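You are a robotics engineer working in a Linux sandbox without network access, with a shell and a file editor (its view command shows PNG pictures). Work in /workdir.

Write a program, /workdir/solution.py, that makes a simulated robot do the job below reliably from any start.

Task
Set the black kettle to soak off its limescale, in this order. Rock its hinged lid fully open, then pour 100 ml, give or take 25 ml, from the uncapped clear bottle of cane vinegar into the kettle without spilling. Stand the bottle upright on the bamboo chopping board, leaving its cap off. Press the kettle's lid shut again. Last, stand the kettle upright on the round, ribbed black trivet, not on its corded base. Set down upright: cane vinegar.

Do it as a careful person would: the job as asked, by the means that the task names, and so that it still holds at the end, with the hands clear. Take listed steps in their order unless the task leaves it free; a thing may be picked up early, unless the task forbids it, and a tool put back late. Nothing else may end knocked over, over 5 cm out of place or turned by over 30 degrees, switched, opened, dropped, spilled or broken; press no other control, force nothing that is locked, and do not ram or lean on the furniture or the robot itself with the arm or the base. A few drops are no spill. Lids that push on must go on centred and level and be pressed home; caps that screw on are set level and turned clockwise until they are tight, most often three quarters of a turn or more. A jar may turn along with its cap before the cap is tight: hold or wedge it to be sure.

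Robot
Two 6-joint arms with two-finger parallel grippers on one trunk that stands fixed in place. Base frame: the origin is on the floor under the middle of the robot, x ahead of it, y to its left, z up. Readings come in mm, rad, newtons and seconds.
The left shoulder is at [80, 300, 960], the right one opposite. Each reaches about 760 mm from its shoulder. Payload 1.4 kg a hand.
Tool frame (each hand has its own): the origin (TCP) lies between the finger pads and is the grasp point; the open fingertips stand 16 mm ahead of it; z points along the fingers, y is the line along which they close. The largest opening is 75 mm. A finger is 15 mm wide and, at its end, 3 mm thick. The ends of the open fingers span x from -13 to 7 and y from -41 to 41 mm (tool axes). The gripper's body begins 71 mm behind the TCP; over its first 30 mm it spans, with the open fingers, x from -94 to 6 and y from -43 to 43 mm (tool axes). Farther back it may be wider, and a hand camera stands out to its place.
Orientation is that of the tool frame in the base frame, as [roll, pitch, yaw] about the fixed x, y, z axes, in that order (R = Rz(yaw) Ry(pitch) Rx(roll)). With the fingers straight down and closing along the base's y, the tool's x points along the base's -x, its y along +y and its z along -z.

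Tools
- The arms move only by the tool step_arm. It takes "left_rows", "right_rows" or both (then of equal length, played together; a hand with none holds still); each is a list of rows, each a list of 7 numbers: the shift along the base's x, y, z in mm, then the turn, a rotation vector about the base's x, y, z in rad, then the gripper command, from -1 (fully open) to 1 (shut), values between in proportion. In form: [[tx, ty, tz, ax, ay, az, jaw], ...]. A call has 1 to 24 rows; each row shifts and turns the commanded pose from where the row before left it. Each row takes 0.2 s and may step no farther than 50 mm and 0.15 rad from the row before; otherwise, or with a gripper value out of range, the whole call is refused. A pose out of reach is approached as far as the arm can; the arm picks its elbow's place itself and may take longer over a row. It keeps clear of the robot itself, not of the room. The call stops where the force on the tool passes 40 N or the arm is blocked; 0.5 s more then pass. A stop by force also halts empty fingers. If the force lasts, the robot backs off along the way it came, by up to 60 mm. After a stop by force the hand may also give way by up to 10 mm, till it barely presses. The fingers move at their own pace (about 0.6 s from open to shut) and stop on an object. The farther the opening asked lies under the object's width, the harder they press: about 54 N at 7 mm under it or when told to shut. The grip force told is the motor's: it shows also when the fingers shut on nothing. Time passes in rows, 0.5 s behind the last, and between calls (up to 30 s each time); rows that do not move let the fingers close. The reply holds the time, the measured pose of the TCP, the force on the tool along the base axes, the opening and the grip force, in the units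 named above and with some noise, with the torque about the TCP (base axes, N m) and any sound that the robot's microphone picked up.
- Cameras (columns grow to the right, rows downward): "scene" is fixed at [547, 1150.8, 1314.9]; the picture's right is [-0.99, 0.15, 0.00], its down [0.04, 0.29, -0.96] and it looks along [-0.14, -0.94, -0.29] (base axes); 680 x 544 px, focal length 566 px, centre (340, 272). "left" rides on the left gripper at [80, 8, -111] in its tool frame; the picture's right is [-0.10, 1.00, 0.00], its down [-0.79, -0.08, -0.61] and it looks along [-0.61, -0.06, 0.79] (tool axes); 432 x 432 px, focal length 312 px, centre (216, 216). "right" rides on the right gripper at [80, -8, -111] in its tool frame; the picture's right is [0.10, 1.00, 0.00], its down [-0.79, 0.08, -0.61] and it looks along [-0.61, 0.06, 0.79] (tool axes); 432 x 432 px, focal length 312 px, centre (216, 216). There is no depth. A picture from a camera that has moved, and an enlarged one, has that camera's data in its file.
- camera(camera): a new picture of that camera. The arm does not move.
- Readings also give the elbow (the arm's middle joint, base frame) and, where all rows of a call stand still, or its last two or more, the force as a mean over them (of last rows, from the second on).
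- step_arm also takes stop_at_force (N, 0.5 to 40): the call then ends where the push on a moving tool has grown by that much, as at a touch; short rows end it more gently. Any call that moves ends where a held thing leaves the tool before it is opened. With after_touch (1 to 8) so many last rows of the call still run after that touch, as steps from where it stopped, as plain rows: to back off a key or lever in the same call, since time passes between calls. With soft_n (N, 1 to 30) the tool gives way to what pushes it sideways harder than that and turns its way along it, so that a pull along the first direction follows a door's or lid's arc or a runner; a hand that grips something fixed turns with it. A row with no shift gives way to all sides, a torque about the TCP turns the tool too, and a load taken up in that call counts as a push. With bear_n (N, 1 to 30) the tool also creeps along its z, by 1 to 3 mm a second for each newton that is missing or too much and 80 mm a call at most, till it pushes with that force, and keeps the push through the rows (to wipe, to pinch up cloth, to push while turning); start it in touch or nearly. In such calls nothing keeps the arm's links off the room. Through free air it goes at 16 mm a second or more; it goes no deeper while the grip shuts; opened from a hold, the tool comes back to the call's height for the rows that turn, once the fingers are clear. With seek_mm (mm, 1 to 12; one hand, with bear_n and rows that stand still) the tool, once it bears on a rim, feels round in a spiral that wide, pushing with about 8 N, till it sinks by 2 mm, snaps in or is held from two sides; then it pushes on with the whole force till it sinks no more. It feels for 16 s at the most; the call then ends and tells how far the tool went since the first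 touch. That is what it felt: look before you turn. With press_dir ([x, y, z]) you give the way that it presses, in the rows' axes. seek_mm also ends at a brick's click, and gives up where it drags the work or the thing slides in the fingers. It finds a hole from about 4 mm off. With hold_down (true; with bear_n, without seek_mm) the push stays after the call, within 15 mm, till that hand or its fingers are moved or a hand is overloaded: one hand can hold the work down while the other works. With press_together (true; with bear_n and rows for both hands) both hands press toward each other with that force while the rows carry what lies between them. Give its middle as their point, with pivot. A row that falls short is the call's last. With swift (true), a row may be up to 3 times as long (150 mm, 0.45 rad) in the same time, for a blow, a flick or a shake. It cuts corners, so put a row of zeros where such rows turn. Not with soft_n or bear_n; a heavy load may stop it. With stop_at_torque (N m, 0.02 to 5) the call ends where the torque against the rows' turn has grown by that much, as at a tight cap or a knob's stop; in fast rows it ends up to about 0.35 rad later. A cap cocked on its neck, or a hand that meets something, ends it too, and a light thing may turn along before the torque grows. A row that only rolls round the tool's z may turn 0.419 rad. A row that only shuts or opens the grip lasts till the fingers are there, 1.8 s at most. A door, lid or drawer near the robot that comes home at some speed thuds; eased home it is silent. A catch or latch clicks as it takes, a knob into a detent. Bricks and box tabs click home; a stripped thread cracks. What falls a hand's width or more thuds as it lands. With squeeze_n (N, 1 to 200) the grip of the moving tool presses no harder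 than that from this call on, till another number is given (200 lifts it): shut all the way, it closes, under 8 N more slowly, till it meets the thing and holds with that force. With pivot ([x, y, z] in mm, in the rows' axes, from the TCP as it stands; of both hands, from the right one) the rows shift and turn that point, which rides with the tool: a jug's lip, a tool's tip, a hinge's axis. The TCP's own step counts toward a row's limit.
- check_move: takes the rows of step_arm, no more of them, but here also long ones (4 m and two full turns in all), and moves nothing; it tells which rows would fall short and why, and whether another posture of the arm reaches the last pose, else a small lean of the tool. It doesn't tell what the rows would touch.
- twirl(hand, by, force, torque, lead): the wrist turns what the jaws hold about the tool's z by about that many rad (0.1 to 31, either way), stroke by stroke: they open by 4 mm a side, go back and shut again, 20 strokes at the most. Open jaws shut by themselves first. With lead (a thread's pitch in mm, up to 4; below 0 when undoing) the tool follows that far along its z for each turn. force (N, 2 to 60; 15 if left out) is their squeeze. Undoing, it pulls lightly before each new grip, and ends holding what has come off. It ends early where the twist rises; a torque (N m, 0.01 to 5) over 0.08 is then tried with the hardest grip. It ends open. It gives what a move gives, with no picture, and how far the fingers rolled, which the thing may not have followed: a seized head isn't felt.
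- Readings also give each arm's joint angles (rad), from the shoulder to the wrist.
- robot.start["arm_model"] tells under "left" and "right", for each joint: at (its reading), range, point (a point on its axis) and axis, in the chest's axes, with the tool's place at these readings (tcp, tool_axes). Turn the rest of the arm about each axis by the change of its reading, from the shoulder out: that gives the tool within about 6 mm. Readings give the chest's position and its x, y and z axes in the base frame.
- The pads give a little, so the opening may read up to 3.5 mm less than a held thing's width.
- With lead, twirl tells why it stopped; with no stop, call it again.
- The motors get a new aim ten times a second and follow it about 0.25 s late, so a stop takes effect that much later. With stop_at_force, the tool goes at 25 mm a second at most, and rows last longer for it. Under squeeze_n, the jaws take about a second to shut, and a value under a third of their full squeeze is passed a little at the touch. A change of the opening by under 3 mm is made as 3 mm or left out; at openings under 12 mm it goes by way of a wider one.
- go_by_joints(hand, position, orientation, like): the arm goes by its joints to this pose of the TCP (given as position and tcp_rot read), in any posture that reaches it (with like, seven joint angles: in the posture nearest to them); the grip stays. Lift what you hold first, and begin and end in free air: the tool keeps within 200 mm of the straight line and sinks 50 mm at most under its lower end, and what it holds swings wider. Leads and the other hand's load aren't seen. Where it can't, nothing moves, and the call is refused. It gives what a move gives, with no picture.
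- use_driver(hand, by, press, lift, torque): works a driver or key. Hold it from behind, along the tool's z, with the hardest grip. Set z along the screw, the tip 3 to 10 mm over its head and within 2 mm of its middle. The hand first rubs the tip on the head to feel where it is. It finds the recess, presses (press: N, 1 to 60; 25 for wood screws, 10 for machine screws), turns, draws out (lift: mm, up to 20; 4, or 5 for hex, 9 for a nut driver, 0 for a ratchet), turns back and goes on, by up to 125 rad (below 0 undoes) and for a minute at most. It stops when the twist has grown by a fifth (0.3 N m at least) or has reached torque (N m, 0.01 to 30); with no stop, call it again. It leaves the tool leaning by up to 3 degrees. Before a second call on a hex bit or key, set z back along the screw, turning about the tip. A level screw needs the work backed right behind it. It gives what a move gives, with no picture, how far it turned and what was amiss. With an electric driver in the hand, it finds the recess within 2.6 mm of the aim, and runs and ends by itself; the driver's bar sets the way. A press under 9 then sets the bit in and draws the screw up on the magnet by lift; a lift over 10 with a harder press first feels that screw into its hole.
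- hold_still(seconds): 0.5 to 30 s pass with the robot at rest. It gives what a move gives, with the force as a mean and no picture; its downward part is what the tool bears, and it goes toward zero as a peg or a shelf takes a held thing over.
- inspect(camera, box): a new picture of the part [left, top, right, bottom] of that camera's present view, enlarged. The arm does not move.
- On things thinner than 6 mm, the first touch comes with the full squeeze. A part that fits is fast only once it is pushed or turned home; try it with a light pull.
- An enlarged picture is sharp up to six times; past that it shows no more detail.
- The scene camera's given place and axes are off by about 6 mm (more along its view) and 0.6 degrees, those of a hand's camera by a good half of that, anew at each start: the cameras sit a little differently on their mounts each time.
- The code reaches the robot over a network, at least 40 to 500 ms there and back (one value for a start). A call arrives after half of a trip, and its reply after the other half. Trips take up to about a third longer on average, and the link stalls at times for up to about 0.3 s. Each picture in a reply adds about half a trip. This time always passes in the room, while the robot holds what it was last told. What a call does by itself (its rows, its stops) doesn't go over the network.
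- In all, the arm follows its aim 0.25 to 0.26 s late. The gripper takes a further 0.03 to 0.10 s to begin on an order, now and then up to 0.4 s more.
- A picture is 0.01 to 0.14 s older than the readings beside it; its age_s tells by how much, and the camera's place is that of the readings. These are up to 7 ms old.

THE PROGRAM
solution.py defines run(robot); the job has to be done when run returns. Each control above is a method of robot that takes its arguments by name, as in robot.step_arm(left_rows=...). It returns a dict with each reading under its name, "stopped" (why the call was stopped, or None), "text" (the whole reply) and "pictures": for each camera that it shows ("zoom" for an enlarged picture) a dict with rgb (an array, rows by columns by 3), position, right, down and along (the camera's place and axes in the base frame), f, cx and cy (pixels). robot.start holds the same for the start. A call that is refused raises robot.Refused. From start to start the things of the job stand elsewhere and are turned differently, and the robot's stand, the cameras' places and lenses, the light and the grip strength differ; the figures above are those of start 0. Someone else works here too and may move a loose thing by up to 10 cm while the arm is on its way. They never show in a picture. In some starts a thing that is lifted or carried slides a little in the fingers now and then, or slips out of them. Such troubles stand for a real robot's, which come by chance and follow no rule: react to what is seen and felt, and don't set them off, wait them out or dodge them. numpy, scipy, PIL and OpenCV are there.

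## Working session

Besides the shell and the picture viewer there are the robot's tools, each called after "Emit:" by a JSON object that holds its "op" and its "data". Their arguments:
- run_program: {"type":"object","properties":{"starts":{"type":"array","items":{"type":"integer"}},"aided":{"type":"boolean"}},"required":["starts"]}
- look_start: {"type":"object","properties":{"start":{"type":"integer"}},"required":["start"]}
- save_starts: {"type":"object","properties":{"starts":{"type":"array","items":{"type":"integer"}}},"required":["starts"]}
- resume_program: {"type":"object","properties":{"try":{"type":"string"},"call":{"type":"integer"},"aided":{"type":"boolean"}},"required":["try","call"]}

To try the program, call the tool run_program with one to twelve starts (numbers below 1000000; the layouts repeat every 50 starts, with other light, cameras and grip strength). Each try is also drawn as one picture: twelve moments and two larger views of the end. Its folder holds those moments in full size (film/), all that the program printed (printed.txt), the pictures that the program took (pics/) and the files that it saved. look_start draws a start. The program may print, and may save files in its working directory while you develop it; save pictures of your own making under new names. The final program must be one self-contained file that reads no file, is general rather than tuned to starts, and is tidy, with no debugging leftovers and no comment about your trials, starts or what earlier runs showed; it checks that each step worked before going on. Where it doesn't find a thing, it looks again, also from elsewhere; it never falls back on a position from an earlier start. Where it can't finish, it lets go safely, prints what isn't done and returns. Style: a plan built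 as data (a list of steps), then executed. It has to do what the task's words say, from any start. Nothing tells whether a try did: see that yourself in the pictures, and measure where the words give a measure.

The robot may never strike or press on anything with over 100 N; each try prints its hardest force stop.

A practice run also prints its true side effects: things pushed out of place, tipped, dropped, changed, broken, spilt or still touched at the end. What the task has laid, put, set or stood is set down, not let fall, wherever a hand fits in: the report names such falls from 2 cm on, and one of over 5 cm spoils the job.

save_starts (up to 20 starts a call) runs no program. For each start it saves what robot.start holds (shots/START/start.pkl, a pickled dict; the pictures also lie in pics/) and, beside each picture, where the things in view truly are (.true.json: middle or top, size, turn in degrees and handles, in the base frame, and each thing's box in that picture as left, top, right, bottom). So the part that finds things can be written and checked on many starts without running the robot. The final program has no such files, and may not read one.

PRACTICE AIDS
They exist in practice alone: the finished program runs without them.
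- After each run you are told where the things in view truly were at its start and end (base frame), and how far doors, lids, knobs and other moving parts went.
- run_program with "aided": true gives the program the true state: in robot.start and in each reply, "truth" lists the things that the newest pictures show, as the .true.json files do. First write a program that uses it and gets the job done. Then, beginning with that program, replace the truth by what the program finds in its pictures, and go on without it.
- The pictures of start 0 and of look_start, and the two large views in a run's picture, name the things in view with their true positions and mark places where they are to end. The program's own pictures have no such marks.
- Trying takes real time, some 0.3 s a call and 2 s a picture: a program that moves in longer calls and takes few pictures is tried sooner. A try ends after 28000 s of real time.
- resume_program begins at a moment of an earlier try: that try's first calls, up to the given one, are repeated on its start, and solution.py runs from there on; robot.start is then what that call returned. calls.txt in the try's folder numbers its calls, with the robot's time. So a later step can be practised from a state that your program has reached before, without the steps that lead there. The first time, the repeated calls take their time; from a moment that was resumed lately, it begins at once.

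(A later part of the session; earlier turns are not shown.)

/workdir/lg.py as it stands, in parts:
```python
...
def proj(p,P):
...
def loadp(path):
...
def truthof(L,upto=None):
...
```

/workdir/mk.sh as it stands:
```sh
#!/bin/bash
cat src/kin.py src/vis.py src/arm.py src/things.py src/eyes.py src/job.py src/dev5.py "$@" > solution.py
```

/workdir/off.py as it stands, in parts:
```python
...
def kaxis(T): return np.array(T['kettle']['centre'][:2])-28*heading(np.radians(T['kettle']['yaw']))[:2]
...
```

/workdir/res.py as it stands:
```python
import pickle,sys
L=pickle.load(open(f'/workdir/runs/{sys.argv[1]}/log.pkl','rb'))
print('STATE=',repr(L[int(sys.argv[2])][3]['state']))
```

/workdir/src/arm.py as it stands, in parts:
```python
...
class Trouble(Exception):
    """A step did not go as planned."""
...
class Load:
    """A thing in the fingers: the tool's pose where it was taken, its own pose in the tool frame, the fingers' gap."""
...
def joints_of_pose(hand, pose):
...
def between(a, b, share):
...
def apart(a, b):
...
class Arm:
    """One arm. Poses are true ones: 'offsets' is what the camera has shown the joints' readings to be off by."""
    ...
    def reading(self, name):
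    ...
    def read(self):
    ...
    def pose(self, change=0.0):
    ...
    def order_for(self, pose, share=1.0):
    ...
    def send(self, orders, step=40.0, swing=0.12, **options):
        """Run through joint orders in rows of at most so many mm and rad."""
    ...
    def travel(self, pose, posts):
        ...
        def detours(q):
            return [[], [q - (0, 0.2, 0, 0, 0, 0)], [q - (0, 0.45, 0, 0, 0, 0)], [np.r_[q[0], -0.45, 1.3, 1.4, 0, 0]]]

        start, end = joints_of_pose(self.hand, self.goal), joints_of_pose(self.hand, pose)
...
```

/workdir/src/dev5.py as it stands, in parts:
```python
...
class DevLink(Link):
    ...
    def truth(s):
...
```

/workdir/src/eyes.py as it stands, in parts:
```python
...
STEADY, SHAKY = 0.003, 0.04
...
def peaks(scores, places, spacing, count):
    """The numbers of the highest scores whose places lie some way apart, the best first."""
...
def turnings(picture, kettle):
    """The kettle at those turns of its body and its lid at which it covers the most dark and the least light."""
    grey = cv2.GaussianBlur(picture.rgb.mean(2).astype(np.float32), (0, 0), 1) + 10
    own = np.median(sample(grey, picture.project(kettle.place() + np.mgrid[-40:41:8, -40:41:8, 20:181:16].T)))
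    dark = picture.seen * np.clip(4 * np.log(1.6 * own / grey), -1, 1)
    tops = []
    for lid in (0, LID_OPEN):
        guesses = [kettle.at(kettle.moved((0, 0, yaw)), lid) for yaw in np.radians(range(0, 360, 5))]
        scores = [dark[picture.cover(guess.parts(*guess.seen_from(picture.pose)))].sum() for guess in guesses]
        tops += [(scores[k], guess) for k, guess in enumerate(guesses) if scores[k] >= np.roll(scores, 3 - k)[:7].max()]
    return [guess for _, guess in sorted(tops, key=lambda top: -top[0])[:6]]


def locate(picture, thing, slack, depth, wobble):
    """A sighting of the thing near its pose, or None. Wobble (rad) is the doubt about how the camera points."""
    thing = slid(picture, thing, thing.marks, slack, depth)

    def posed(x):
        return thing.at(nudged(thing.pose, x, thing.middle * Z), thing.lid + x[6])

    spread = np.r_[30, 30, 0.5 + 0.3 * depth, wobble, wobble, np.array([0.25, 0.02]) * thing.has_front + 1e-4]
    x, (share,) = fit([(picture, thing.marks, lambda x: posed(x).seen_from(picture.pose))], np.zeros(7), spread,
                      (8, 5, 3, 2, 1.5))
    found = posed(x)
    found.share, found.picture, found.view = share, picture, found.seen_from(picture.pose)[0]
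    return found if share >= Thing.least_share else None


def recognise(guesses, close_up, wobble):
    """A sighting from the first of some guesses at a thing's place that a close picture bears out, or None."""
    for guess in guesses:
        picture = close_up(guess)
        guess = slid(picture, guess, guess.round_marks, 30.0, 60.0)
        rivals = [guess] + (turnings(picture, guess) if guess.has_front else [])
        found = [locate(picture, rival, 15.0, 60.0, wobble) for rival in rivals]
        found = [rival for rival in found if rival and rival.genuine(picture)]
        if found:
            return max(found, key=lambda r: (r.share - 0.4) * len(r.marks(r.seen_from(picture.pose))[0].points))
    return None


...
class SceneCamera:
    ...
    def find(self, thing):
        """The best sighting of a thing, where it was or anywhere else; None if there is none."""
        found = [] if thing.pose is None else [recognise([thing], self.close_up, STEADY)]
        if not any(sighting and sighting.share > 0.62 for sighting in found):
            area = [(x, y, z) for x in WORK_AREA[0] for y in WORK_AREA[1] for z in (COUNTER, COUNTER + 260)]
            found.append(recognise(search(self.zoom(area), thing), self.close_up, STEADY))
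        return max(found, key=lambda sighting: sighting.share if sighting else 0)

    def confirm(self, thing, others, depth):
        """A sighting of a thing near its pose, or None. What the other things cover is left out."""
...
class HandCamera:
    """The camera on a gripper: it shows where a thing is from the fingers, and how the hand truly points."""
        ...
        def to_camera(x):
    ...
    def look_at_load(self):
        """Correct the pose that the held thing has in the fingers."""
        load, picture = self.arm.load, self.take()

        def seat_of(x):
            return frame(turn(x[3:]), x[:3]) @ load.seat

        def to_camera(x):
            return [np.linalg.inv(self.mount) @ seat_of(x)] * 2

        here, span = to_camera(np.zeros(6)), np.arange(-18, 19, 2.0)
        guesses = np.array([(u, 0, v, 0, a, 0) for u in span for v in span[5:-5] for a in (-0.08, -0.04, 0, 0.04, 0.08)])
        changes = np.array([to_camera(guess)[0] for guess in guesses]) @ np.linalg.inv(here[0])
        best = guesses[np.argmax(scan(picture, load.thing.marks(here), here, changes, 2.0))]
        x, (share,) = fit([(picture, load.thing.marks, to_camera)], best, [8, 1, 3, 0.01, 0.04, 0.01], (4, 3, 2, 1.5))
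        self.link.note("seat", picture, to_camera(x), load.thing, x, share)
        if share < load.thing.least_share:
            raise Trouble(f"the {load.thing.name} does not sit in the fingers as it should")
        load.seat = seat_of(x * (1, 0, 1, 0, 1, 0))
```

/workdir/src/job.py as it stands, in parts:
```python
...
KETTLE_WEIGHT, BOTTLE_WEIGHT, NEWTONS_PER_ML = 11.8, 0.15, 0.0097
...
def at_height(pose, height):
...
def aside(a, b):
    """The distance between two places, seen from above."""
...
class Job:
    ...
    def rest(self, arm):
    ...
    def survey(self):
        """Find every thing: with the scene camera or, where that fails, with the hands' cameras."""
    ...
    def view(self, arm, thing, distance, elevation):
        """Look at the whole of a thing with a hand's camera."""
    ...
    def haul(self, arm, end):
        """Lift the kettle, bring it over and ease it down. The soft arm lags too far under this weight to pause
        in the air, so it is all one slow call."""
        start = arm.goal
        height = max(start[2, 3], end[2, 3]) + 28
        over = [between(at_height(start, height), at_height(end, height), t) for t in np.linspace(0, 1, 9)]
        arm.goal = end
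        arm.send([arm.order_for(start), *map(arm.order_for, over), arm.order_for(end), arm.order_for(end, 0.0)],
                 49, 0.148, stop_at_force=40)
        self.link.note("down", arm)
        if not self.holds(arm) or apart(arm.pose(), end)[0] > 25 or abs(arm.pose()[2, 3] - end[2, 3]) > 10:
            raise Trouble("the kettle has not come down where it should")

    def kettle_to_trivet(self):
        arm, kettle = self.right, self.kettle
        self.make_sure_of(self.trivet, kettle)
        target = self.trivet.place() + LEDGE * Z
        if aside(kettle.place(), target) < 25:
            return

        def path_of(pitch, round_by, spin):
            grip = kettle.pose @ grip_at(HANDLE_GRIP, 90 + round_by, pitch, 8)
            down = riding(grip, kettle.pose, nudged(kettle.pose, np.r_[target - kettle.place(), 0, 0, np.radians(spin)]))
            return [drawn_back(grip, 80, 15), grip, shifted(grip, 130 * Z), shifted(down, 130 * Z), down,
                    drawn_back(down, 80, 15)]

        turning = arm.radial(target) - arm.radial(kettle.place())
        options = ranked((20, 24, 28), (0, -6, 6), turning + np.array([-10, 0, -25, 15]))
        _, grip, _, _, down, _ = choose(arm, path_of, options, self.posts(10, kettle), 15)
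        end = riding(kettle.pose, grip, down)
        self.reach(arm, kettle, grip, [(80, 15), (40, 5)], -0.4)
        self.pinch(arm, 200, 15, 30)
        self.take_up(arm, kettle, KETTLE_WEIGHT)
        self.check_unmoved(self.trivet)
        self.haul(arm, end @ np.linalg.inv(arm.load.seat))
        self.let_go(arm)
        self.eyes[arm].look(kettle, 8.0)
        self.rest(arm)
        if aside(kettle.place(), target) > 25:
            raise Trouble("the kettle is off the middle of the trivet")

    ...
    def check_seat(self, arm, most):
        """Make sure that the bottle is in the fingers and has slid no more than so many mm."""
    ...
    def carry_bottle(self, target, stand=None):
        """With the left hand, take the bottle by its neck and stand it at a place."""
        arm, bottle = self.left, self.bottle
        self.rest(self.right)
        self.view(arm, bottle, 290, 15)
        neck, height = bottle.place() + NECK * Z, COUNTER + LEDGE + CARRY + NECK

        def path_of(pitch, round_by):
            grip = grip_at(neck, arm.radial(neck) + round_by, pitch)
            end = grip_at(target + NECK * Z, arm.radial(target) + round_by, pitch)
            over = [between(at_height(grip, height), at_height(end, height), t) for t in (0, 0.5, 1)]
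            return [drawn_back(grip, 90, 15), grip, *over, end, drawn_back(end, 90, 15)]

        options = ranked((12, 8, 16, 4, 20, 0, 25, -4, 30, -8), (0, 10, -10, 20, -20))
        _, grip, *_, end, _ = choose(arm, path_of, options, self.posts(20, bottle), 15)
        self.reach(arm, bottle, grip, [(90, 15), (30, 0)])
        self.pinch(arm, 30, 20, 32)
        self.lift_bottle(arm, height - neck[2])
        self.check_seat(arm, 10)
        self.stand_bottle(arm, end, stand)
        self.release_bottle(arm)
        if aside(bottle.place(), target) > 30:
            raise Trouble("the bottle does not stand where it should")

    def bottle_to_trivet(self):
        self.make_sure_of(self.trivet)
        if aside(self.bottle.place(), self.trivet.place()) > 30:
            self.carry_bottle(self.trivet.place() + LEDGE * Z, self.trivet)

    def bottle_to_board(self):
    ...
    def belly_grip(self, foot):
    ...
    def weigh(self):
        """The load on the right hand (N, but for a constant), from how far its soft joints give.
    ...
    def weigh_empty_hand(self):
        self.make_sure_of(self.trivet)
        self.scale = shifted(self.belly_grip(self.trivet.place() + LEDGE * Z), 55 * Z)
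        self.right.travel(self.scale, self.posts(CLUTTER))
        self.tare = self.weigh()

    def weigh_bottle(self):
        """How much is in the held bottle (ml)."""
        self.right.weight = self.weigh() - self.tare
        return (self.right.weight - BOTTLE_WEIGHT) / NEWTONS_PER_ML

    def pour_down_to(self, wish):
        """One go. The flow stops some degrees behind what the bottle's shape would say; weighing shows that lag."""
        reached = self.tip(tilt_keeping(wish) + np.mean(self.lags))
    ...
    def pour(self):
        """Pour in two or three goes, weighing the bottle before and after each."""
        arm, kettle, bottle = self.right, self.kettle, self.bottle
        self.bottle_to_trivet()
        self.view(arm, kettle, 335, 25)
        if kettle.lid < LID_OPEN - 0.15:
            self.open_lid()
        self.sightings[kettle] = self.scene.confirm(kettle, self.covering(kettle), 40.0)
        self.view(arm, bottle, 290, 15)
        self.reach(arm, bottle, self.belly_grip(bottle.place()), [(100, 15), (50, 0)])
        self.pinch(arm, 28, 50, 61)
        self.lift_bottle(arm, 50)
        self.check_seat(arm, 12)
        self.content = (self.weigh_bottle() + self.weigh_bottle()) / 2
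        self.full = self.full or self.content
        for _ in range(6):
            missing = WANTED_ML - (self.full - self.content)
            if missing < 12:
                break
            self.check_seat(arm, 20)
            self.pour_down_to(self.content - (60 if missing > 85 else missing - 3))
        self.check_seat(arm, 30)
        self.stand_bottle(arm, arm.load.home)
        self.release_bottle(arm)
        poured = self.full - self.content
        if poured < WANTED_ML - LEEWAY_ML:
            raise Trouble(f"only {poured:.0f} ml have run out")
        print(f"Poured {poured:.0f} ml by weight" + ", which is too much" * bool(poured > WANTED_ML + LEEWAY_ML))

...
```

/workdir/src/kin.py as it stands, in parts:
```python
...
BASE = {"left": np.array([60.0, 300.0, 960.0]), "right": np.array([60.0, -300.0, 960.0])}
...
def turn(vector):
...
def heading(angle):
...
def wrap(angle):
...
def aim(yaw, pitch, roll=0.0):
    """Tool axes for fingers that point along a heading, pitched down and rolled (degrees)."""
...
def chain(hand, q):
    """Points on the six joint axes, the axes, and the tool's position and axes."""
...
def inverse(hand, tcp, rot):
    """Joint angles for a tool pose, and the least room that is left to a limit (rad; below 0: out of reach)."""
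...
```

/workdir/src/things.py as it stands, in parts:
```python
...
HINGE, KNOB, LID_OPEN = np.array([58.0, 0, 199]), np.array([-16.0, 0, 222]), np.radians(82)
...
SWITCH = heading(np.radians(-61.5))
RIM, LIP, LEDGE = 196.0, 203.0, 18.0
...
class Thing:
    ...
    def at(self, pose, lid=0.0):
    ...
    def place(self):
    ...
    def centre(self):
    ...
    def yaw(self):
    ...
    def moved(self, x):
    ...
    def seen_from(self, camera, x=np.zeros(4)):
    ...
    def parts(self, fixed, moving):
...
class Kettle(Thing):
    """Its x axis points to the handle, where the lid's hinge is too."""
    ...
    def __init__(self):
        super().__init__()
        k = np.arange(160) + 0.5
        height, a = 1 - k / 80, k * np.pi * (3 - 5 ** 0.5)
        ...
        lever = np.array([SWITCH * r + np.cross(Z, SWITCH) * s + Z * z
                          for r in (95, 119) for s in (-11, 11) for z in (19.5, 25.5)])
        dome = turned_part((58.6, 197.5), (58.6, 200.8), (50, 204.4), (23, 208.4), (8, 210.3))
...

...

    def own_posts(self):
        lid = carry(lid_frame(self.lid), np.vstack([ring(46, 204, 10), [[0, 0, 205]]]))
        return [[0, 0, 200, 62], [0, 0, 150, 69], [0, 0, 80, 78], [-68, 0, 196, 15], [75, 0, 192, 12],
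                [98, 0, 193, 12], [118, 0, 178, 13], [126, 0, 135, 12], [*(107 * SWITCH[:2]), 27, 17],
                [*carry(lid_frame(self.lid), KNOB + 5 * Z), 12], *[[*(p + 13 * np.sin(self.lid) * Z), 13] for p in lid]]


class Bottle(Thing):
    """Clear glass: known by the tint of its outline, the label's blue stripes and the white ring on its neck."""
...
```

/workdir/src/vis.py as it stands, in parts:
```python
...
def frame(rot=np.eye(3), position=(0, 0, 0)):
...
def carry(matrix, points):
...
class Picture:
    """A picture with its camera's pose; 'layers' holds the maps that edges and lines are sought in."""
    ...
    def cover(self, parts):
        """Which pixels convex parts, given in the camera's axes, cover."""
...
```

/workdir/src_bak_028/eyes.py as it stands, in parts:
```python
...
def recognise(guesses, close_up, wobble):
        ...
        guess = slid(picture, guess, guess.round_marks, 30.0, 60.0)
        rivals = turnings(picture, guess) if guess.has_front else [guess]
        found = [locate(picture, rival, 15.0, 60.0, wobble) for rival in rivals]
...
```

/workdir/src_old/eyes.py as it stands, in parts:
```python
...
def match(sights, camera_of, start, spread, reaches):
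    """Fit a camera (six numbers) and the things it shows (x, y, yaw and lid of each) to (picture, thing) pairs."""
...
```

```bash
cd /workdir && python3 - <<'E'
s=open('src/eyes.py').read()
a=s.index("    tops = []\n"); b=s.index("def locate(")
s=s[:a]+'''    yaws = np.radians(range(0, 360, 5))
    rounds = [[kettle.at(kettle.moved((0, 0, yaw)), lid) for yaw in yaws] for lid in (0, LID_OPEN)]
    scores = np.array([[dark[picture.cover(guess.parts(*guess.seen_from(picture.pose)))].sum() for guess in guesses]
                       for guesses in rounds])
    lid = np.argmax(scores.max(1))
    global MARGIN; MARGIN = (scores[1].max() - scores[0].max()) / scores.max()
    return [rounds[lid][k] for k in [0, *peaks(scores[lid], np.array([heading(yaw) for yaw in yaws]), 0.33, 6)]]


'''+s[b:]
s=s.replace("rivals = [guess] + (turnings(picture, guess) if guess.has_front else [])","rivals = turnings(picture, guess) if guess.has_front else [guess]")
s=s.replace('"""The kettle at those turns of its body and its lid at which it covers the most dark and the least light."""','"""The kettle turned as it is, and in those ways in which it and its lid cover the most dark and least light."""')
open('src/eyes.py','w').write(s)
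s=open('src/things.py').read()
s=s.replace("for r in (95, 119) for s","for r in (97, 122) for s").replace("[*(107 * SWITCH[:2]), 27, 17]","[*(110 * SWITCH[:2]), 27, 17]")
open('src/things.py','w').write(s)
E
cat > c14.py <<'E'
exec(open('off.py').read())
import os,re
for run in sorted(r for r in os.listdir('runs') if r[:3] in sys.argv[1].split(',')):
    L=loadp(run); o=[]
    for l in open(f'runs/{run}/notes.txt'):
        m=re.match(r'   survey (\d+) kettle',l)
        if not m: continue
        n=int(m[1]); T=truthof(L,n+1); k=Kettle()
        k.pose=frame(turn(Z*1.0),(*kaxis(T),T['kettle']['centre'][2]-98))
        for i in range(n,n-12,-1):
            p=L[i][2]['pictures'].get('zoom')
            if p is None: break
            u=proj(p,k.centre())/p['rgb'].shape[1::-1]; span=p['rgb'].shape[0]/p['f']*np.linalg.norm(k.centre()-p['position'])
            if abs(u-.5).max()<.13 and 330<span<470:
                f=recognise([k],lambda _:Picture(p),STEADY); o.append(f and 'S%.0f/%.0f:%.0f(%.2f %.2f)'%(np.degrees(wrap(f.yaw()-np.radians(T['kettle']['yaw']))),np.degrees(f.lid),T['kettle lid']['now'],f.share,MARGIN)); break
    for i,(name,kw,r,cmd) in enumerate(L):
        if 'fit' in cmd and cmd['fit'][0]=='kettle':
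            _,tc,seen=cmd['fit']; p=list(r['pictures'].values())[0]
            if np.linalg.norm(carry(tc[0],135*Z))<290: continue
            pic=Picture(p); pic.seen=np.unpackbits(seen)[:432*432].reshape(432,432).astype(np.float32)
            T=truthof(L,i+1); k=Kettle(); P=pic.pose@tc[0]; rng=np.random.default_rng(i)
            k.pose=frame(turn(rng.uniform(-3,3)*Z),(*(P[:2,3]+rng.normal(0,12,2)),P[2,3]+rng.normal(0,8)))
            f=recognise([k],lambda _:pic,SHAKY); o.append(f and 'H%.0f/%.0f:%.0f(%.2f %.2f)'%(np.degrees(wrap(f.yaw()-np.radians(T['kettle']['yaw']))),np.degrees(f.lid),T['kettle lid']['now'],f.share,MARGIN))
    print(run[4:],*o)
E
timeout 500 python3 c14.py 029,030
```

```text
start10 S4/-1:-0(0.65 -0.05) S2/82:82(0.63 0.25) S-0/-1:-0(0.60 -0.12) H2/0:-0(0.82 -0.04) H2/82:82(0.76 0.04) H1/82:82(0.83 0.02) H2/82:82(0.77 0.03)
start11 S-0/-0:-0(0.81 -0.24) S3/2:-0(0.64 -0.26) H-1/2:-0(0.59 -0.20) H-2/82:82(0.70 0.06) H-0/80:82(0.69 0.06)
start12 S1/0:-0(0.85 -0.28) S-1/-2:-0(0.62 -0.18) H2/0:-0(0.73 -0.01) H2/81:82(0.71 0.04) H2/81:82(0.77 0.06)
start2 S1/0:-0(0.68 -0.29) S2/82:82(0.54 0.23) S3/82:82(0.56 0.23) S-0/1:-0(0.73 -0.17) H-1/1:-0(0.72 -0.13) H0/82:82(0.78 0.06) H-0/81:82(0.85 0.06)
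start3 S1/-0:-0(0.78 -0.06) S1/82:82(0.54 0.23) None H34/82:-0(0.74 0.01) H2/82:82(0.76 0.06) H2/82:82(0.78 0.03) H1/81:82(0.76 0.06)
start6 S-18/-0:-0(0.64 -0.22) None H0/0:-0(0.82 -0.04) H1/82:82(0.76 0.04) H2/84:82(0.80 0.05)
start8 S2/-0:-0(0.81 -0.06) S-2/83:82(0.56 0.33) S-178/4:-0(0.49 -0.13) H-4/0:-0(0.85 -0.13) H-2/82:82(0.73 0.06) H-1/82:82(0.79 0.04) H-2/82:82(0.74 0.06)
start9 S-1/1:-0(0.79 -0.15) S5/0:-0(0.46 -0.09) H-0/-0:-0(0.83 -0.11) H-1/83:82(0.78 0.03) H-1/83:82(0.85 0.04)
start15 S0/0:-0(0.80 -0.31) S-0/-1:-0(0.66 -0.17) H-2/2:-0(0.55 -0.10) H-4/81:82(0.74 0.05) H-4/81:82(0.75 0.04)
start16 S-0/-0:-0(0.89 -0.31) S4/2:-0(0.66 -0.28) H-1/1:-0(0.80 -0.05) H0/82:82(0.70 0.04) None
start17 S-0/0:-0(0.73 -0.15) S166/1:-0(0.55 -0.17) H-5/1:-0(0.87 -0.16) H-6/81:82(0.68 0.04) H-4/81:82(0.68 0.05)
start18 S3/-1:-0(0.88 -0.23) S-1/82:82(0.64 0.39) S-1/82:82(0.67 0.39) S-1/1:-0(0.87 -0.21) S-1/1:-0(0.73 -0.24) H3/-0:-0(0.76 -0.03) H4/83:82(0.76 0.03) H4/82:82(0.82 0.01) H4/82:82(0.80 0.04) H1/82:82(0.75 0.02) H4/-0:-0(0.73 -0.01)
start50 S-0/1:-0(0.74 -0.20) S2/82:82(0.65 0.19) S-1/85:82(0.66 0.18) S-1/85:82(0.69 0.18) S1/-2:-0(0.56 -0.16) H-0/-1:-0(0.76 -0.02) H-1/82:82(0.78 0.04) H-0/82:82(0.79 0.04) H-0/82:82(0.80 0.04) H-0/82:82(0.75 0.07)
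start51 S-0/-1:-0(0.86 -0.28) S-1/82:82(0.70 0.24) S0/1:-0(0.74 -0.23) None H1/82:82(0.78 0.06) H0/83:82(0.77 0.04)
start53 S3/-1:-0(0.80 -0.04) H3/0:-0(0.85 -0.01) H3/83:82(0.75 0.05) H3/82:82(0.78 0.02)
start55 S0/1:-0(0.85 -0.24) S7/-0:-0(0.53 -0.24) H-0/0:-0(0.82 -0.02) H-0/83:82(0.73 0.08) H0/82:82(0.71 0.07)
```

```bash
cd /workdir && python3 - <<'E'
s=open('src/eyes.py').read()
a=s.index("    yaws = np.radians(range(0, 360, 5))\n"); b=s.index("def locate(")
s=s[:a]+'''    ways = list(itertools.product((0.0, LID_OPEN), np.radians(range(0, 360, 5))))
    guesses = [kettle.at(kettle.moved((0, 0, yaw)), lid) for lid, yaw in ways]
    scores = np.array([dark[picture.cover(guess.parts(*guess.seen_from(picture.pose)))].sum() for guess in guesses])
    tops = peaks(scores, np.array([heading(yaw) + lid * Z for lid, yaw in ways]), 0.33, 8)
    return [guesses[k] for k in (0, len(ways) // 2, *tops) if scores[k] > scores.max() - 0.12 * abs(scores.max())]


'''+s[b:]
open('src/eyes.py','w').write(s)
E
sed -i 's/,MARGIN))/,0))/g; s/(%.2f %.2f)/(%.2f%.0s)/g' c14.py; timeout 500 python3 c14.py 029,030
```

```text
start10 S4/-1:-0(0.65) S2/82:82(0.63) S-0/-1:-0(0.60) H2/0:-0(0.82) H2/82:82(0.76) H1/82:82(0.83) H2/82:82(0.77)
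start11 S-0/-0:-0(0.81) S3/2:-0(0.64) H-1/2:-0(0.59) H-1/81:82(0.69) H-0/80:82(0.69)
start12 S1/0:-0(0.85) S-1/-2:-0(0.62) H2/0:-0(0.73) H2/81:82(0.71) H2/81:82(0.77)
start2 S1/0:-0(0.68) S2/82:82(0.54) S3/82:82(0.56) S-0/1:-0(0.73) H-1/1:-0(0.72) H0/82:82(0.78) H-0/81:82(0.85)
start3 S1/-0:-0(0.78) S1/82:82(0.54) None H3/0:-0(0.83) H2/82:82(0.76) H2/82:82(0.78) H1/81:82(0.76)
start6 S-18/-0:-0(0.64) None H0/0:-0(0.82) H1/82:82(0.76) H2/84:82(0.80)
start8 S2/-0:-0(0.81) S-2/83:82(0.56) S-178/4:-0(0.49) H-4/0:-0(0.85) H-2/82:82(0.73) H-1/82:82(0.79) H-2/82:82(0.74)
start9 S-1/1:-0(0.79) S5/0:-0(0.46) H-0/-0:-0(0.83) H-1/83:82(0.78) H-1/83:82(0.85)
start15 S0/0:-0(0.80) S-0/-1:-0(0.66) H-2/2:-0(0.55) H-4/81:82(0.74) H-4/81:82(0.75)
start16 S-0/-0:-0(0.89) S4/2:-0(0.66) H-1/1:-0(0.80) H0/82:82(0.70) None
start17 S-0/0:-0(0.73) S166/1:-0(0.55) H-5/1:-0(0.87) H-6/81:82(0.68) H-4/81:82(0.68)
start18 S3/-1:-0(0.88) S-1/82:82(0.64) S-1/82:82(0.67) S-1/1:-0(0.87) S-1/1:-0(0.73) H3/-0:-0(0.76) H4/83:82(0.76) H4/82:82(0.82) H4/82:82(0.80) H1/82:82(0.75) H4/-0:-0(0.73)
start50 S-0/1:-0(0.74) S2/82:82(0.65) S-1/85:82(0.66) S-1/85:82(0.69) S1/-2:-0(0.56) H-0/-1:-0(0.76) H-1/82:82(0.78) H-0/82:82(0.79) H-0/82:82(0.80) H-0/82:82(0.75)
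start51 S-0/-1:-0(0.86) S-1/82:82(0.70) S0/1:-0(0.74) None H1/82:82(0.78) H0/83:82(0.77)
start53 S3/-1:-0(0.80) H3/0:-0(0.85) H3/83:82(0.75) H3/82:82(0.78)
start55 S0/1:-0(0.85) S7/-0:-0(0.53) H-0/0:-0(0.82) H-0/83:82(0.73) H0/82:82(0.71)
```

```bash
cd /workdir && grep -h -E "survey.*kettle" runs/029_start3/notes.txt runs/029_start6/notes.txt runs/029_start8/notes.txt runs/029_start9/notes.txt | cut -c1-100; f() { ls $1/o*kettle.jpg | tail -1; }; python3 mont.py v/a.png 4 500 0.7 $(f runs/029_start3) $(f runs/029_start6) $(f runs/029_start8) $(f runs/029_start9) runs/030_start51/o018_kettle.jpg $(grep -E "look.*kettle" runs/030_start16/notes.txt | awk '$2>180{printf "runs/030_start16/o%03d_kettle.jpg\n",$2}' | head -1); grep front runs/030*/notes.txt | cut -c10-80 | tr '\n' ' '
```

```text
   survey 13 kettle 0.79 [ 478. -145.  900.] err [-12.  -5.] tilt 0 yaw 1 lid -0/-0.0
   survey 136 kettle 0.62 [ 474. -100.  900.] err [-11.  16.] tilt 0 yaw 2 lid 82/82.0
   survey 286 kettle 0.74 [435. 100. 918.] err [-8. 10.] tilt 0 yaw -2 lid 1/-0.0
   survey 13 kettle 0.74 [ 533. -232.  900.] err [-5. -1.] tilt 0 yaw -0 lid -1/-0.0
   survey 282 kettle 0.58 [461.  58. 918.] err [-2. 10.] tilt 0 yaw -1 lid -2/-0.0
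   survey 13 kettle 0.81 [ 557. -300.  900.] err [-1.  7.] tilt 0 yaw 2 lid -0/-0.0
   survey 173 kettle 0.54 [ 561. -238.  900.] err [-0. 28.] tilt 0 yaw -2 lid 83/81.8
   survey 301 kettle 0.51 [ 596. -110.  918.] err [ 18. -49.] tilt 0 yaw 28 lid 1/-0.0
   survey 13 kettle 0.77 [ 564. -245.  900.] err [-14.  -4.] tilt 0 yaw -1 lid 1/-0.0
   survey 279 kettle 0.45 [515. -62. 918.] err [  8. -56.] tilt 0 yaw -11 lid -0/-0.0
start15/notes.txt:   front 17 [-1.05  0.99  0.82] start16/notes.txt:   front 17 [-0.38  0.57  0.79] start17/notes.txt:   front 17 [-3.24  1.08  0.85] start18/notes.txt:   front 17 [-1.59 -0.31  0.75] start18/notes.txt:   front 201 [ 1.33 82.73  0.84] start18/notes.txt:   front 269 [ 1.53 82.38  0.83] start18/notes.txt:   front 419 [ 1.   -0.36  0.76] start50/notes.txt:   front 17 [-0.29 -0.92  0.77] start50/notes.txt:   front 154 [-1.38 81.46  0.77] start50/notes.txt:   front 215 [-0.64 82.    0.74] start50/notes.txt:   front 248 [-0.73 82.01  0.72] start51/notes.txt:   front 17 [ 1.05 -0.15  0.84] start51/notes.txt:   front 116 [-0.12 82.05  0.78] start53/notes.txt:   front 17 [-0.6   0.18  0.81] start55/notes.txt:   front 17 [-19.34   0.07   0.8 ] 
```

View /workdir/v/a.png

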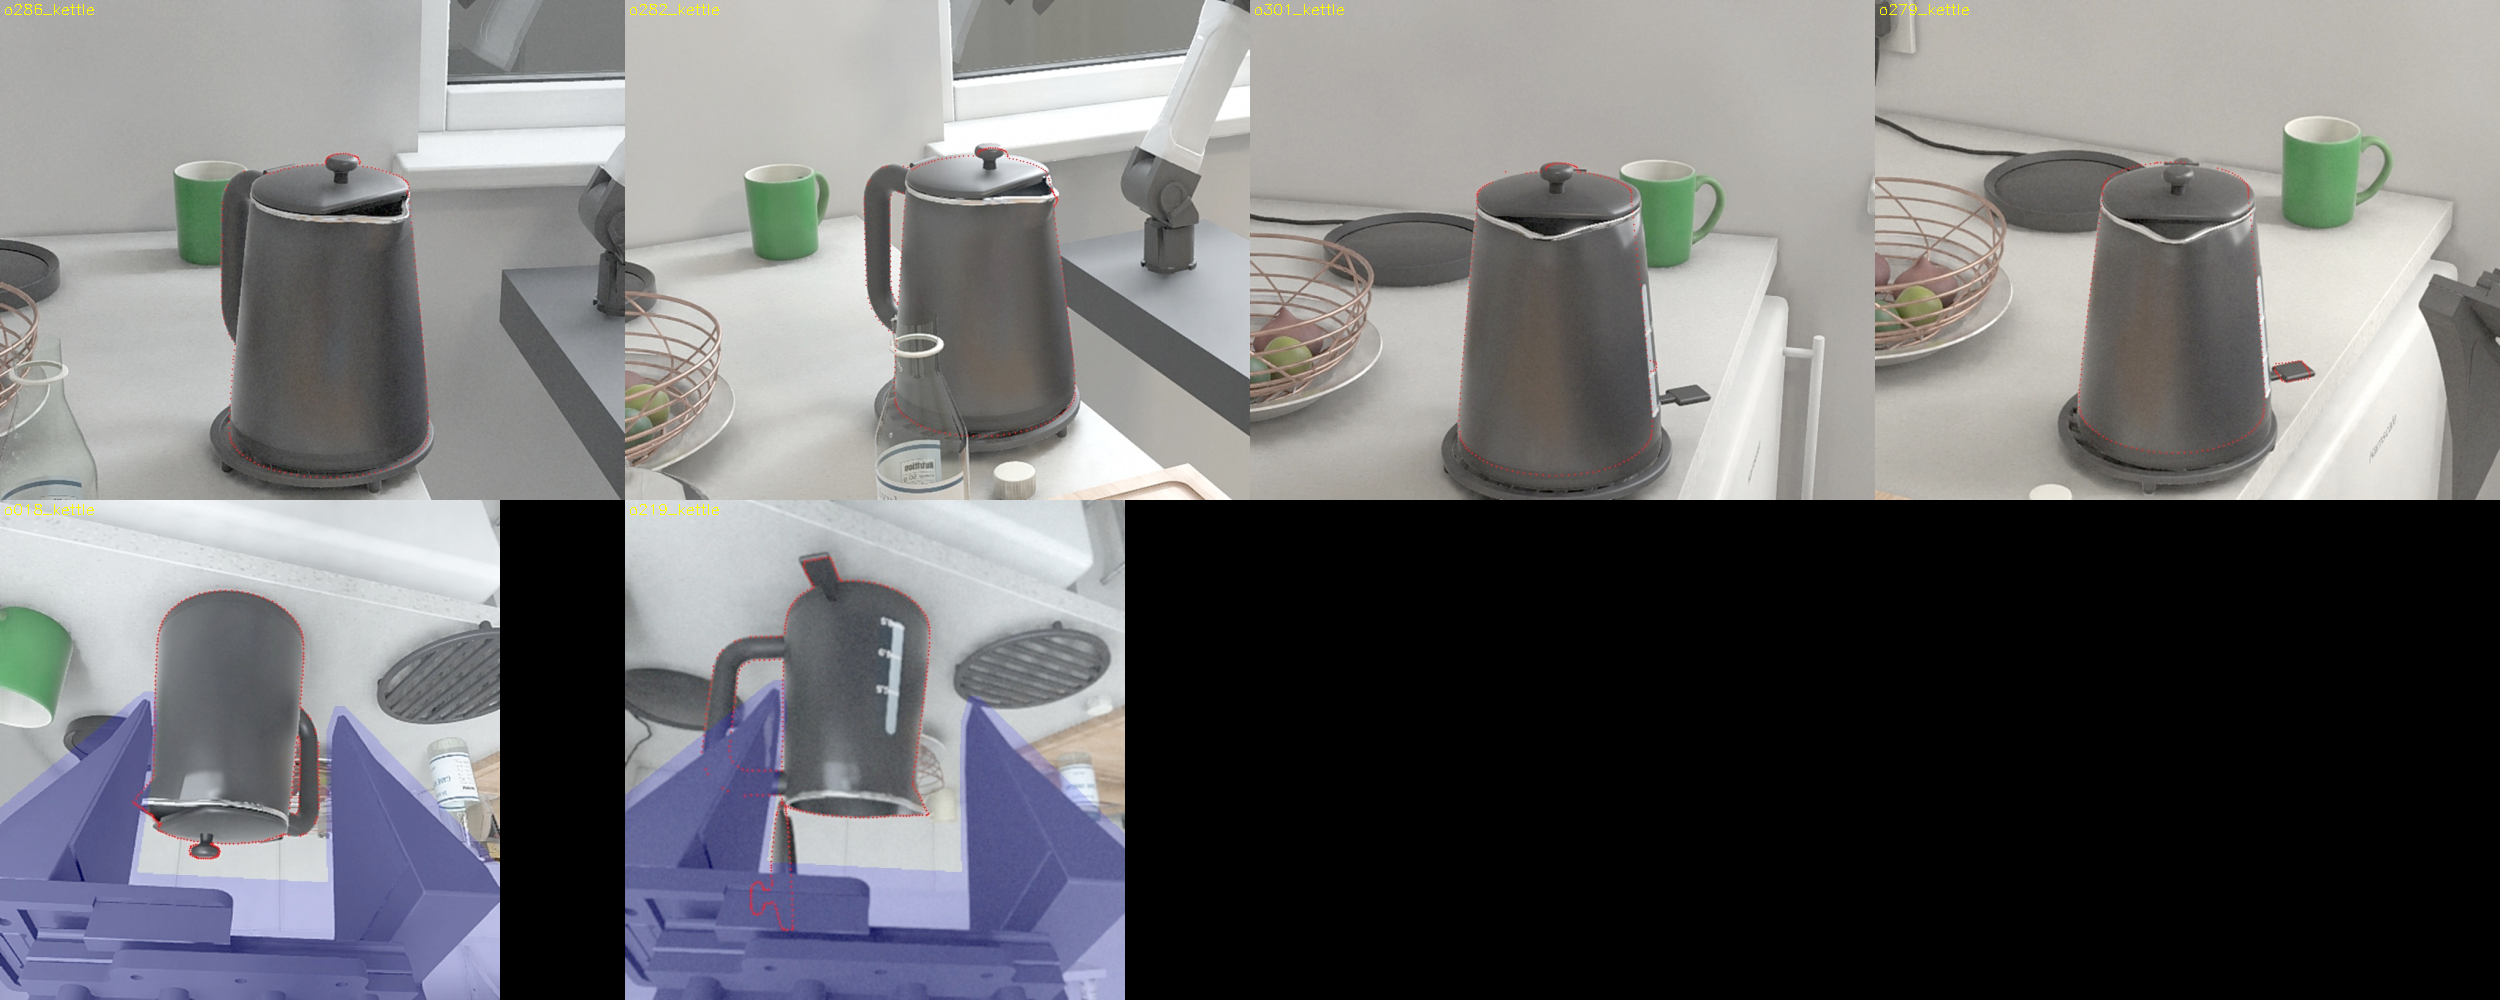

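```bash
cd /workdir && python3 - <<'E'
exec(open('/workdir/off.py').read())
L=loadp('030_start51')
i=max(k for k in range(75) if L[k][0]=='go_by_joints'); kw=L[i][1]
P=frame(Rotation.from_euler('xyz',kw['orientation']).as_matrix(),kw['position'])
for k in range(i+1,76):
    for j,row in enumerate(L[k][1]['right_rows']):
        P=frame(turn(row[3:6])@P[:3,:3],P[:3,3]+row[:3])
        if k==75 and j%2: print(j+1,P[:3,3].round(),*inverse('right',P[:3,3],P[:3,:3]))
print(L[75][2]['right_joint angles'], joints_of_pose('right',frame(Rotation.from_euler('xyz',L[75][2]['right_tcp_rot']).as_matrix(),L[75][2]['right_position'])))
print(joints_of_pose('right',frame(aim(0,46),(250,-300,1200))))
print([(a['at'],a['range']) for a in L[0][2]['arm_model']['right']['joints']] if 'joints' in L[0][2]['arm_model']['right'] else L[0][2]['arm_model']['right'])
E
```

```text
2 [ 497.  -18. 1113.] [0.56 0.11 1.7  0.04 0.03 0.01] 1.2561666534646263
4 [ 485.  -63. 1152.] [ 0.5  -0.    1.66  0.2   0.03  0.01] 1.186922233289128
6 [ 463. -107. 1188.] [ 0.43 -0.12  1.62  0.36  0.03  0.01] 1.1192969045048915
8 [ 433. -150. 1218.] [ 0.37 -0.23  1.58  0.52  0.03  0.01] 1.0184048033622162
10 [ 395. -189. 1242.] [ 0.3  -0.35  1.54  0.68  0.03  0.01] 0.8593308094313548
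12 [ 349. -223. 1259.] [ 0.24 -0.46  1.5   0.84  0.03  0.01] 0.7002568155004929
14 [ 298. -252. 1269.] [ 0.17 -0.58  1.46  0.99  0.03  0.01] 0.5411828215696324
16 [ 244. -273. 1272.] [ 0.11 -0.69  1.42  1.15  0.03  0.01] 0.38210882763877096
18 [ 186. -288. 1266.] [-3.1  -0.42  1.43 -2.9  -0.03 -3.13] -1.3604978697731158
20 [ 129. -295. 1252.] [ 3.12 -0.28  1.43 -3.04 -0.03 -3.13] -1.5014817579305961
22 [ 172. -296. 1241.] [ 3.12 -0.41  1.39 -3.01 -0.03 -3.13] -1.4772223747858662
24 [ 213. -297. 1224.] [-0.02 -0.62  1.33  1.47  0.03  0.01] 0.06396083977704636
[0.456, -0.764, 0.0, 1.403, 1.276, 1.902, 0.143] [ 0.46 -0.76  1.4   1.28 -0.34  0.15]
[ 0.   -0.44  1.31  1.51  0.    0.  ]
{'at': [-0.00436, 0.13858, 0.0, 2.06507, 0.93201, 1.57743, -0.00419], 'range': [[-2.58309, 3.01942], [-1.53589, 2.05949], [0.0, 0.0], [0.03491, 3.05433], [-1.53589, 1.53589], [0.03491, 3.10669], [-2.05949, 2.05949]], 'point': [[60.0, -300.0, -40.9], [80.0, -300.1, 0.0], [80.0, -300.1, 0.0], [116.5, -300.2, 261.5], [349.5, -301.2, 165.0], [389.5, -301.4, 91.2], [350.2, -301.5, 55.7]], 'axis': [[0.0, 0.0, 1.0], [0.0043, 1.0, 0.0], [0.0, 0.0, 0.0], [0.0043, 1.0, 0.0], [0.0043, 1.0, 0.0], [-1.0, 0.0043, -0.0061], [0.0061, -0.0067, -1.0]], 'slides': [False, False, False, False, False, False, False], 'tcp': [307.0, -302.4, -75.6], 'tool_axes': [[-1.0, 0.0001, -0.0061], [0.0001, 1.0, -0.0067], [0.0061, -0.0067, -1.0]]}
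```

```bash
cd /workdir && python3 - <<'E'
def sub(f,a,b,n=1):
    s=open(f).read(); assert s.count(a)==n,(f,a,s.count(a)); open(f,'w').write(s.replace(a,b))
J,E,A,T='src/job.py','src/eyes.py','src/arm.py','src/things.py'
sub(A,'''            return [[], [q - (0, 0.2, 0, 0, 0, 0)], [q - (0, 0.45, 0, 0, 0, 0)], [np.r_[q[0], -0.45, 1.3, 1.4, 0, 0]]]
''','''            stops = [q - (0, 0.2, 0, 0, 0, 0), q - (0, 0.45, 0, 0, 0, 0), np.r_[q[0], -0.45, 1.3, 1.4, 0, 0]]
            ahead = [(chain(self.hand, stop)[0][-1] - BASE[self.hand]) @ heading(stop[0]) for stop in stops]
            return [[]] + [[stop] for stop, wrist in zip(stops, ahead) if wrist > 30]
''')
sub(T,'''    def own_posts(self):
        return [[0, 0, LEDGE, 90]]''','''    def landing(self):
        """Where to stand a thing on it: a little behind its middle, as a foot may hang over the counter's edge."""
        return self.place() + 18 * X + LEDGE * Z

    def own_posts(self):
        return [[0, 0, LEDGE, 90]]''')
sub(J,"target = self.trivet.place() + LEDGE * Z","target = self.trivet.landing()")
sub(J,'''        if aside(self.bottle.place(), self.trivet.place()) > 30:
            self.carry_bottle(self.trivet.place() + LEDGE * Z, self.trivet)''','''        if aside(self.bottle.place(), self.trivet.landing()) > 30:
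            self.carry_bottle(self.trivet.landing(), self.trivet)''')
sub(J,"self.belly_grip(self.trivet.place() + LEDGE * Z)","self.belly_grip(self.trivet.landing())")
sub(J,"abs(arm.pose()[2, 3] - end[2, 3]) > 10","arm.pose()[2, 3] < end[2, 3] - 11")
sub(J,"apart(arm.pose(), end)[0] > 25 or","apart(arm.pose(), end)[0] > 30 or")
sub(J,'''        self.right.weight = self.weigh() - self.tare
        return (self.right.weight - BOTTLE_WEIGHT) / NEWTONS_PER_ML
''','''        weight = self.weigh() - self.tare
        self.check_seat(self.right, 22)
        self.right.weight = weight
        return (weight - BOTTLE_WEIGHT) / NEWTONS_PER_ML
''')
sub(J,"            self.check_seat(arm, 20)\n","")
sub(J,"        self.check_seat(arm, 30)\n","")
sub(E,'''        here, span = to_camera(np.zeros(6)), np.arange(-18, 19, 2.0)
        guesses = np.array([(u, 0, v, 0, a, 0) for u in span for v in span[5:-5] for a in (-0.08, -0.04, 0, 0.04, 0.08)])
''','''        here = to_camera(np.zeros(6))
        guesses = np.array([(u, 0, v + 0.2 * u, 0, a, 0) for u in range(-12, 61, 2) for v in range(-8, 9, 2)
                            for a in (-0.08, -0.04, 0, 0.04, 0.08)])
''')
sub(E,"[8, 1, 3, 0.01, 0.04, 0.01]","[25, 1, 6, 0.01, 0.04, 0.01]")
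sub(E,'''def recognise(guesses, close_up, wobble):''','''def recognise(guesses, close_up, wobble, depth=60.0):''')
sub(E,"guess.round_marks, 30.0, 60.0)","guess.round_marks, 30.0, depth)")
sub(E,"locate(picture, rival, 15.0, 60.0, wobble)","locate(picture, rival, 15.0, depth, wobble)")
sub(E,"[recognise([thing], self.close_up, STEADY)]","[recognise([thing], self.close_up, STEADY, 20.0)]")
sub(J,'''        self.rest(self.right)
        self.survey()
        if aside(self.bottle.place(), self.spot) > 60:
            self.bottle_to_board()
        if aside(self.kettle.place(), self.trivet.place()) > 60:
            self.kettle_to_trivet()
''','''        self.view(self.right, self.kettle, 335, 25)
        self.kettle_to_trivet()
        self.rest(self.right)
        if aside(self.bottle.place(), self.spot) > 50:
            self.bottle_to_board()
        elif self.bottle.doubt == 0 and not self.scene.confirm(self.bottle, [], 20.0):
            raise Trouble("the bottle is not where it was stood")
''')
E
cat > c15.py <<'E'
# replay seat looks
exec(open('off.py').read())
import os,re
class FL:
    def note(s,tag,*a): s.last=a
    def call(s,*a,**k): return s.state
for run in sorted(r for r in os.listdir('runs') if r[:3] in sys.argv[1].split(',')):
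    L=loadp(run); sts=[pickle.loads(c['state']) for n,kw,r,c in L if 'state' in c]; o=[]
    for l in open(f'runs/{run}/notes.txt'):
        m=re.match(r'   (seat|pinch) (\d+)',l)
        if not m: continue
        i=int(m[2])
        if m[1]=='pinch': pin=i; continue
        hand=L[i][1]['camera']; link=FL(); link.state=L[pin][2]; arm=Arm(link,hand); arm.offsets=sts[-1][hand]['offsets']; eye=HandCamera(link,arm); eye.mount=sts[-1]['eye'+hand]['mount']
        b=Bottle(); P=arm.pose(); h=178 if hand=='left' else 88
        b.pose=frame(np.eye(3),P[:3,3]-h*Z-(2*P[:3,2] if hand=='right' else 0)); z0=truthof(L,pin+1)['cane vinegar bottle']['centre'][2]
        arm.load=Load(b,P,np.linalg.inv(P)@b.pose,50); link.state={**L[i-1][2],**L[i][2]}
        true=(arm.pose()[2,3]-P[2,3])-(truthof(L,i+1)['cane vinegar bottle']['centre'][2]-z0)
        try: eye.look_at_load(); ok=''
        except Trouble: ok='X'
        x,sh=link.last[3:]; est=-(P@frame(turn(x[3:]),x[:3])@np.linalg.inv(P)@b.pose)[2,3]+b.pose[2,3]
        o.append('%s%s%.0f/%.0f(%.2f)'%(ok,hand[0],est,true,sh))
    print(run[4:],*o)
E
python3 c15.py 029,030
```

```text
start10 l4/3(0.85) r-1/1(0.68) r-1/1(0.73) r15/16(0.67) r-2/0(0.72) r-2/0(0.73) r-2/-0(0.73) l1/1(0.76)
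start11 l2/2(0.82) r-3/2(0.66) r-3/0(0.63) r-3/1(0.61) r-3/0(0.65) l2/2(0.78)
start12 l-2/2(0.80) r0/2(0.69) r0/1(0.71) r0/1(0.69) r0/1(0.69) l0/1(0.68)
start2 l-1/2(0.83) r2/2(0.60) r2/2(0.62) r2/1(0.68) r2/2(0.68) l1/2(0.67)
start3 l-2/3(0.59) r1/3(0.64) r-0/2(0.68) r0/2(0.59) r2/4(0.61) r2/4(0.65) l1/2(0.82)
start6 l1/3(0.82) r-1/2(0.57) r-1/2(0.61) r5/7(0.67) r9/10(0.68) l0/0(0.77)
start8 l-5/1(0.61) r-1/2(0.58) r0/3(0.53) r10/12(0.56) r-2/2(0.54) r-2/1(0.60) r6/9(0.56) l-1/1(0.79)
start9 l-0/1(0.85) r-1/2(0.56) r-1/1(0.55) r-1/1(0.62) r-1/0(0.60) r-1/-0(0.62) l1/2(0.80)
start15 l-1/2(0.80) r-0/2(0.66) r0/2(0.66) r-0/1(0.73) r-0/1(0.70) l-2/1(0.72)
start16 l0/2(0.69) r0/2(0.74) r0/1(0.74) r0/1(0.75) r0/2(0.76) l1/1(0.78)
start17 l2/5(0.61) r-5/2(0.62) r-5/0(0.63) r-5/0(0.62) r-4/-0(0.66) l1/1(0.75)
start18 l-3/2(0.76) r-2/2(0.56) r-2/1(0.55) r16/16(0.69) r43/44(0.76) r46/47(0.62) r-1/3(0.57) r-1/1(0.57) r-1/2(0.58) l-1/2(0.77)
start50 l-2/3(0.63) r-0/2(0.69) r12/14(0.75) r0/2(0.73) r0/2(0.66) r1/2(0.70) r1/2(0.75) r1/1(0.73) l-1/1(0.56)
start51 l-2/2(0.82) r1/3(0.76) r1/2(0.74) r1/2(0.73) r1/1(0.74) l-1/1(0.80)
start53 l-7/2(0.66) r-0/2(0.59) r-0/1(0.60) r-0/1(0.68) r0/1(0.66) l3/1(0.80)
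start55 l1/2(0.82) r4/4(0.62) r4/3(0.59) r4/2(0.66) r4/3(0.66) l-5/1(0.80)
```

```bash
cd /workdir && python3 res.py 030_start53 243 > cmd.py; cat >> cmd.py <<'E'
STEPS=(9,10)
def haul(self, arm, end):
    start = arm.goal
    height = max(start[2, 3], end[2, 3]) + 28
    over = [between(at_height(start, height), at_height(end, height), t) for t in np.linspace(0, 1, 9)]
    try: arm.send([arm.order_for(start), *map(arm.order_for, over[:3])], 49, 0.148, stop_at_force=40)
    finally:
        print(self.link.truth()['kettle'], arm.pose()[:3,3]-over[2][:3,3], arm.reading('force'), self.link.state['stopped'], self.link.state['t'])
        raise SystemError
Job.haul=haul
E
./mk.sh cmd.py
```

```text
(no output)
```

Emit:
{"op": "resume_program", "data": {"try": "030_start53", "call": 243, "aided": true}}

```text
start 53: the program ran to its end; ended at 413 s after 9 calls; force stops 0; side effects: kettle is still touched; picture: runs/031_start53/film.png
truly, at the start (base frame, mm): kettle lid middle [490.0, -139.0, 1099.0], turned to -0.0 degrees (shut 0.0, open 82.0); cane vinegar bottle middle [615.0, 121.0, 1001.0], turned 74.0 degrees; kettle middle [518.0, -139.0, 998.0], turned 2.0 degrees; chopping board top [560.0, 520.0, 918.0], turned -90.0 degrees; trivet top [446.0, 89.0, 918.0], turned 87.0 degrees; bottle cap middle [500.0, 240.0, 909.0], turned -90.0 degrees; mug middle [480.0, -410.0, 947.0], turned -150.0 degrees; trivet middle [446.0, 89.0, 909.0], turned 87.0 degrees; spotted baking dish middle [500.0, 550.0, 939.0], turned -105.0 degrees; browned chicken drumstick middle [530.0, 514.0, 947.0], turned -90.0 degrees; bamboo chopping board middle [565.0, 519.0, 914.0], turned -92.0 degrees; browned chicken thigh middle [484.0, 590.0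, 946.0], turned -90.0 degrees; crockery cupboard door middle [405.0, 337.0, 510.0], turned to 0.0 degrees (shut 0.0, open 94.0); kettle base middle [749.0, -337.0, 911.0], turned 180.0 degrees
truly, at the end (base frame, mm): kettle lid middle [480.0, -73.0, 1107.0], turned to -0.0 degrees (shut 0.0, open 82.0); cane vinegar bottle middle [671.0, 370.0, 1019.0], turned 98.0 degrees; kettle middle [473.0, -104.0, 1007.0], turned -78.0 degrees; chopping board top [560.0, 520.0, 918.0], turned -90.0 degrees; trivet top [446.0, 89.0, 918.0], turned 87.0 degrees; kettle switch middle [374.0, -150.0, 945.0], turned to -0.0 degrees (shut 0.0, open 14.0); trivet middle [446.0, 89.0, 909.0], turned 87.0 degrees; kettle base middle [749.0, -337.0, 911.0], turned 180.0 degrees; red onion middle [754.0, -30.0, 934.0], turned -92.0 degrees; lime middle [737.0, 17.0, 930.0], turned -92.0 degrees; copper wire basket middle [793.0, 6.0, 950.0], turned -90.0 degrees; white deep plate middle [793.0, 6.0, 918.0], turned -90.0 degrees; lime middle [759.0, 55.0, 929.0], turned -92.0 degrees; red onion middle [826.0, -26.0, 936.0], turned -90.0 degrees; red onion middle [826.0, 39.0, 933.0], turned -90.0 degrees; bottle cap middle [500.0, 240.0, 909.0], turned -90.0 degrees
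truly, parts that move: kettle lid turns from 0 (shut) to 82 (open) degrees: -0 at the start, -0 to 82 on the way, -0 at the end; crockery cupboard door turns from 0 (shut) to 94 (open) degrees: 0 at the start, 0 to 0 on the way, 0 at the end; kettle switch turns from 0 (shut) to 14 (open) degrees: 0 at the start, 0 to 0 on the way, -0 at the end
{'name': 'kettle', 'centre': [473.0, -104.0, 1007.0], 'size': [219.0, 156.0, 196.0], 'yaw': -78.0, 'tilt': 8, 'foot_top_z': [899.0, 1116.0], 'handles': [[494.0, -195.0, 1023.0]]} [-13.93 -10.03 -34.01] [0.2, -0.5, -4.6] stopped in row 6 (right hand): the arm was blocked; the commanded pose is now the measured one 412.9
Traceback (most recent call last):
  File "solution.py", line 1632, in haul
    try: arm.send([arm.order_for(start), *map(arm.order_for, over[:3])], 49, 0.148, stop_at_force=40)
         ~~~~~~~~^^^^^^^^^^^^^^^^^^^^^^^^^^^^^^^^^^^^^^^^^^^^^^^^^^^^^^^^^^^^^^^^^^^^^^^^^^^^^^^^^^^^
  File "solution.py", line 439, in send
    raise Trouble(f"the {self.hand} arm stopped: {reply['stopped'] or 'out of reach'}")
<run_path>.Trouble: the right arm stopped: stopped in row 6 (right hand): the arm was blocked; the commanded pose is now the measured one

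During handling of the above exception, another exception occurred:

Traceback (most recent call last):
  File "solution.py", line 1623, in run
    try: main(d, j, *globals().get('STEPS',()))
         ~~~~^^^^^^^^^^^^^^^^^^^^^^^^^^^^^^^^^^
  File "solution.py", line 1611, in main
    if not carry_out(j,words,step): print('NOT DONE',words); return
           ~~~~~~~~~^^^^^^^^^^^^^^
  File "solution.py", line 1513, in carry_out
    step(job)
    ~~~~^^^^^
  File "solution.py", line 1279, in kettle_to_trivet
    self.haul(arm, end @ np.linalg.inv(arm.load.seat))
    ~~~~~~~~~^^^^^^^^^^^^^^^^^^^^^^^^^^^^^^^^^^^^^^^^^
  File "solution.py", line 1635, in haul
    raise SystemError
SystemError
```

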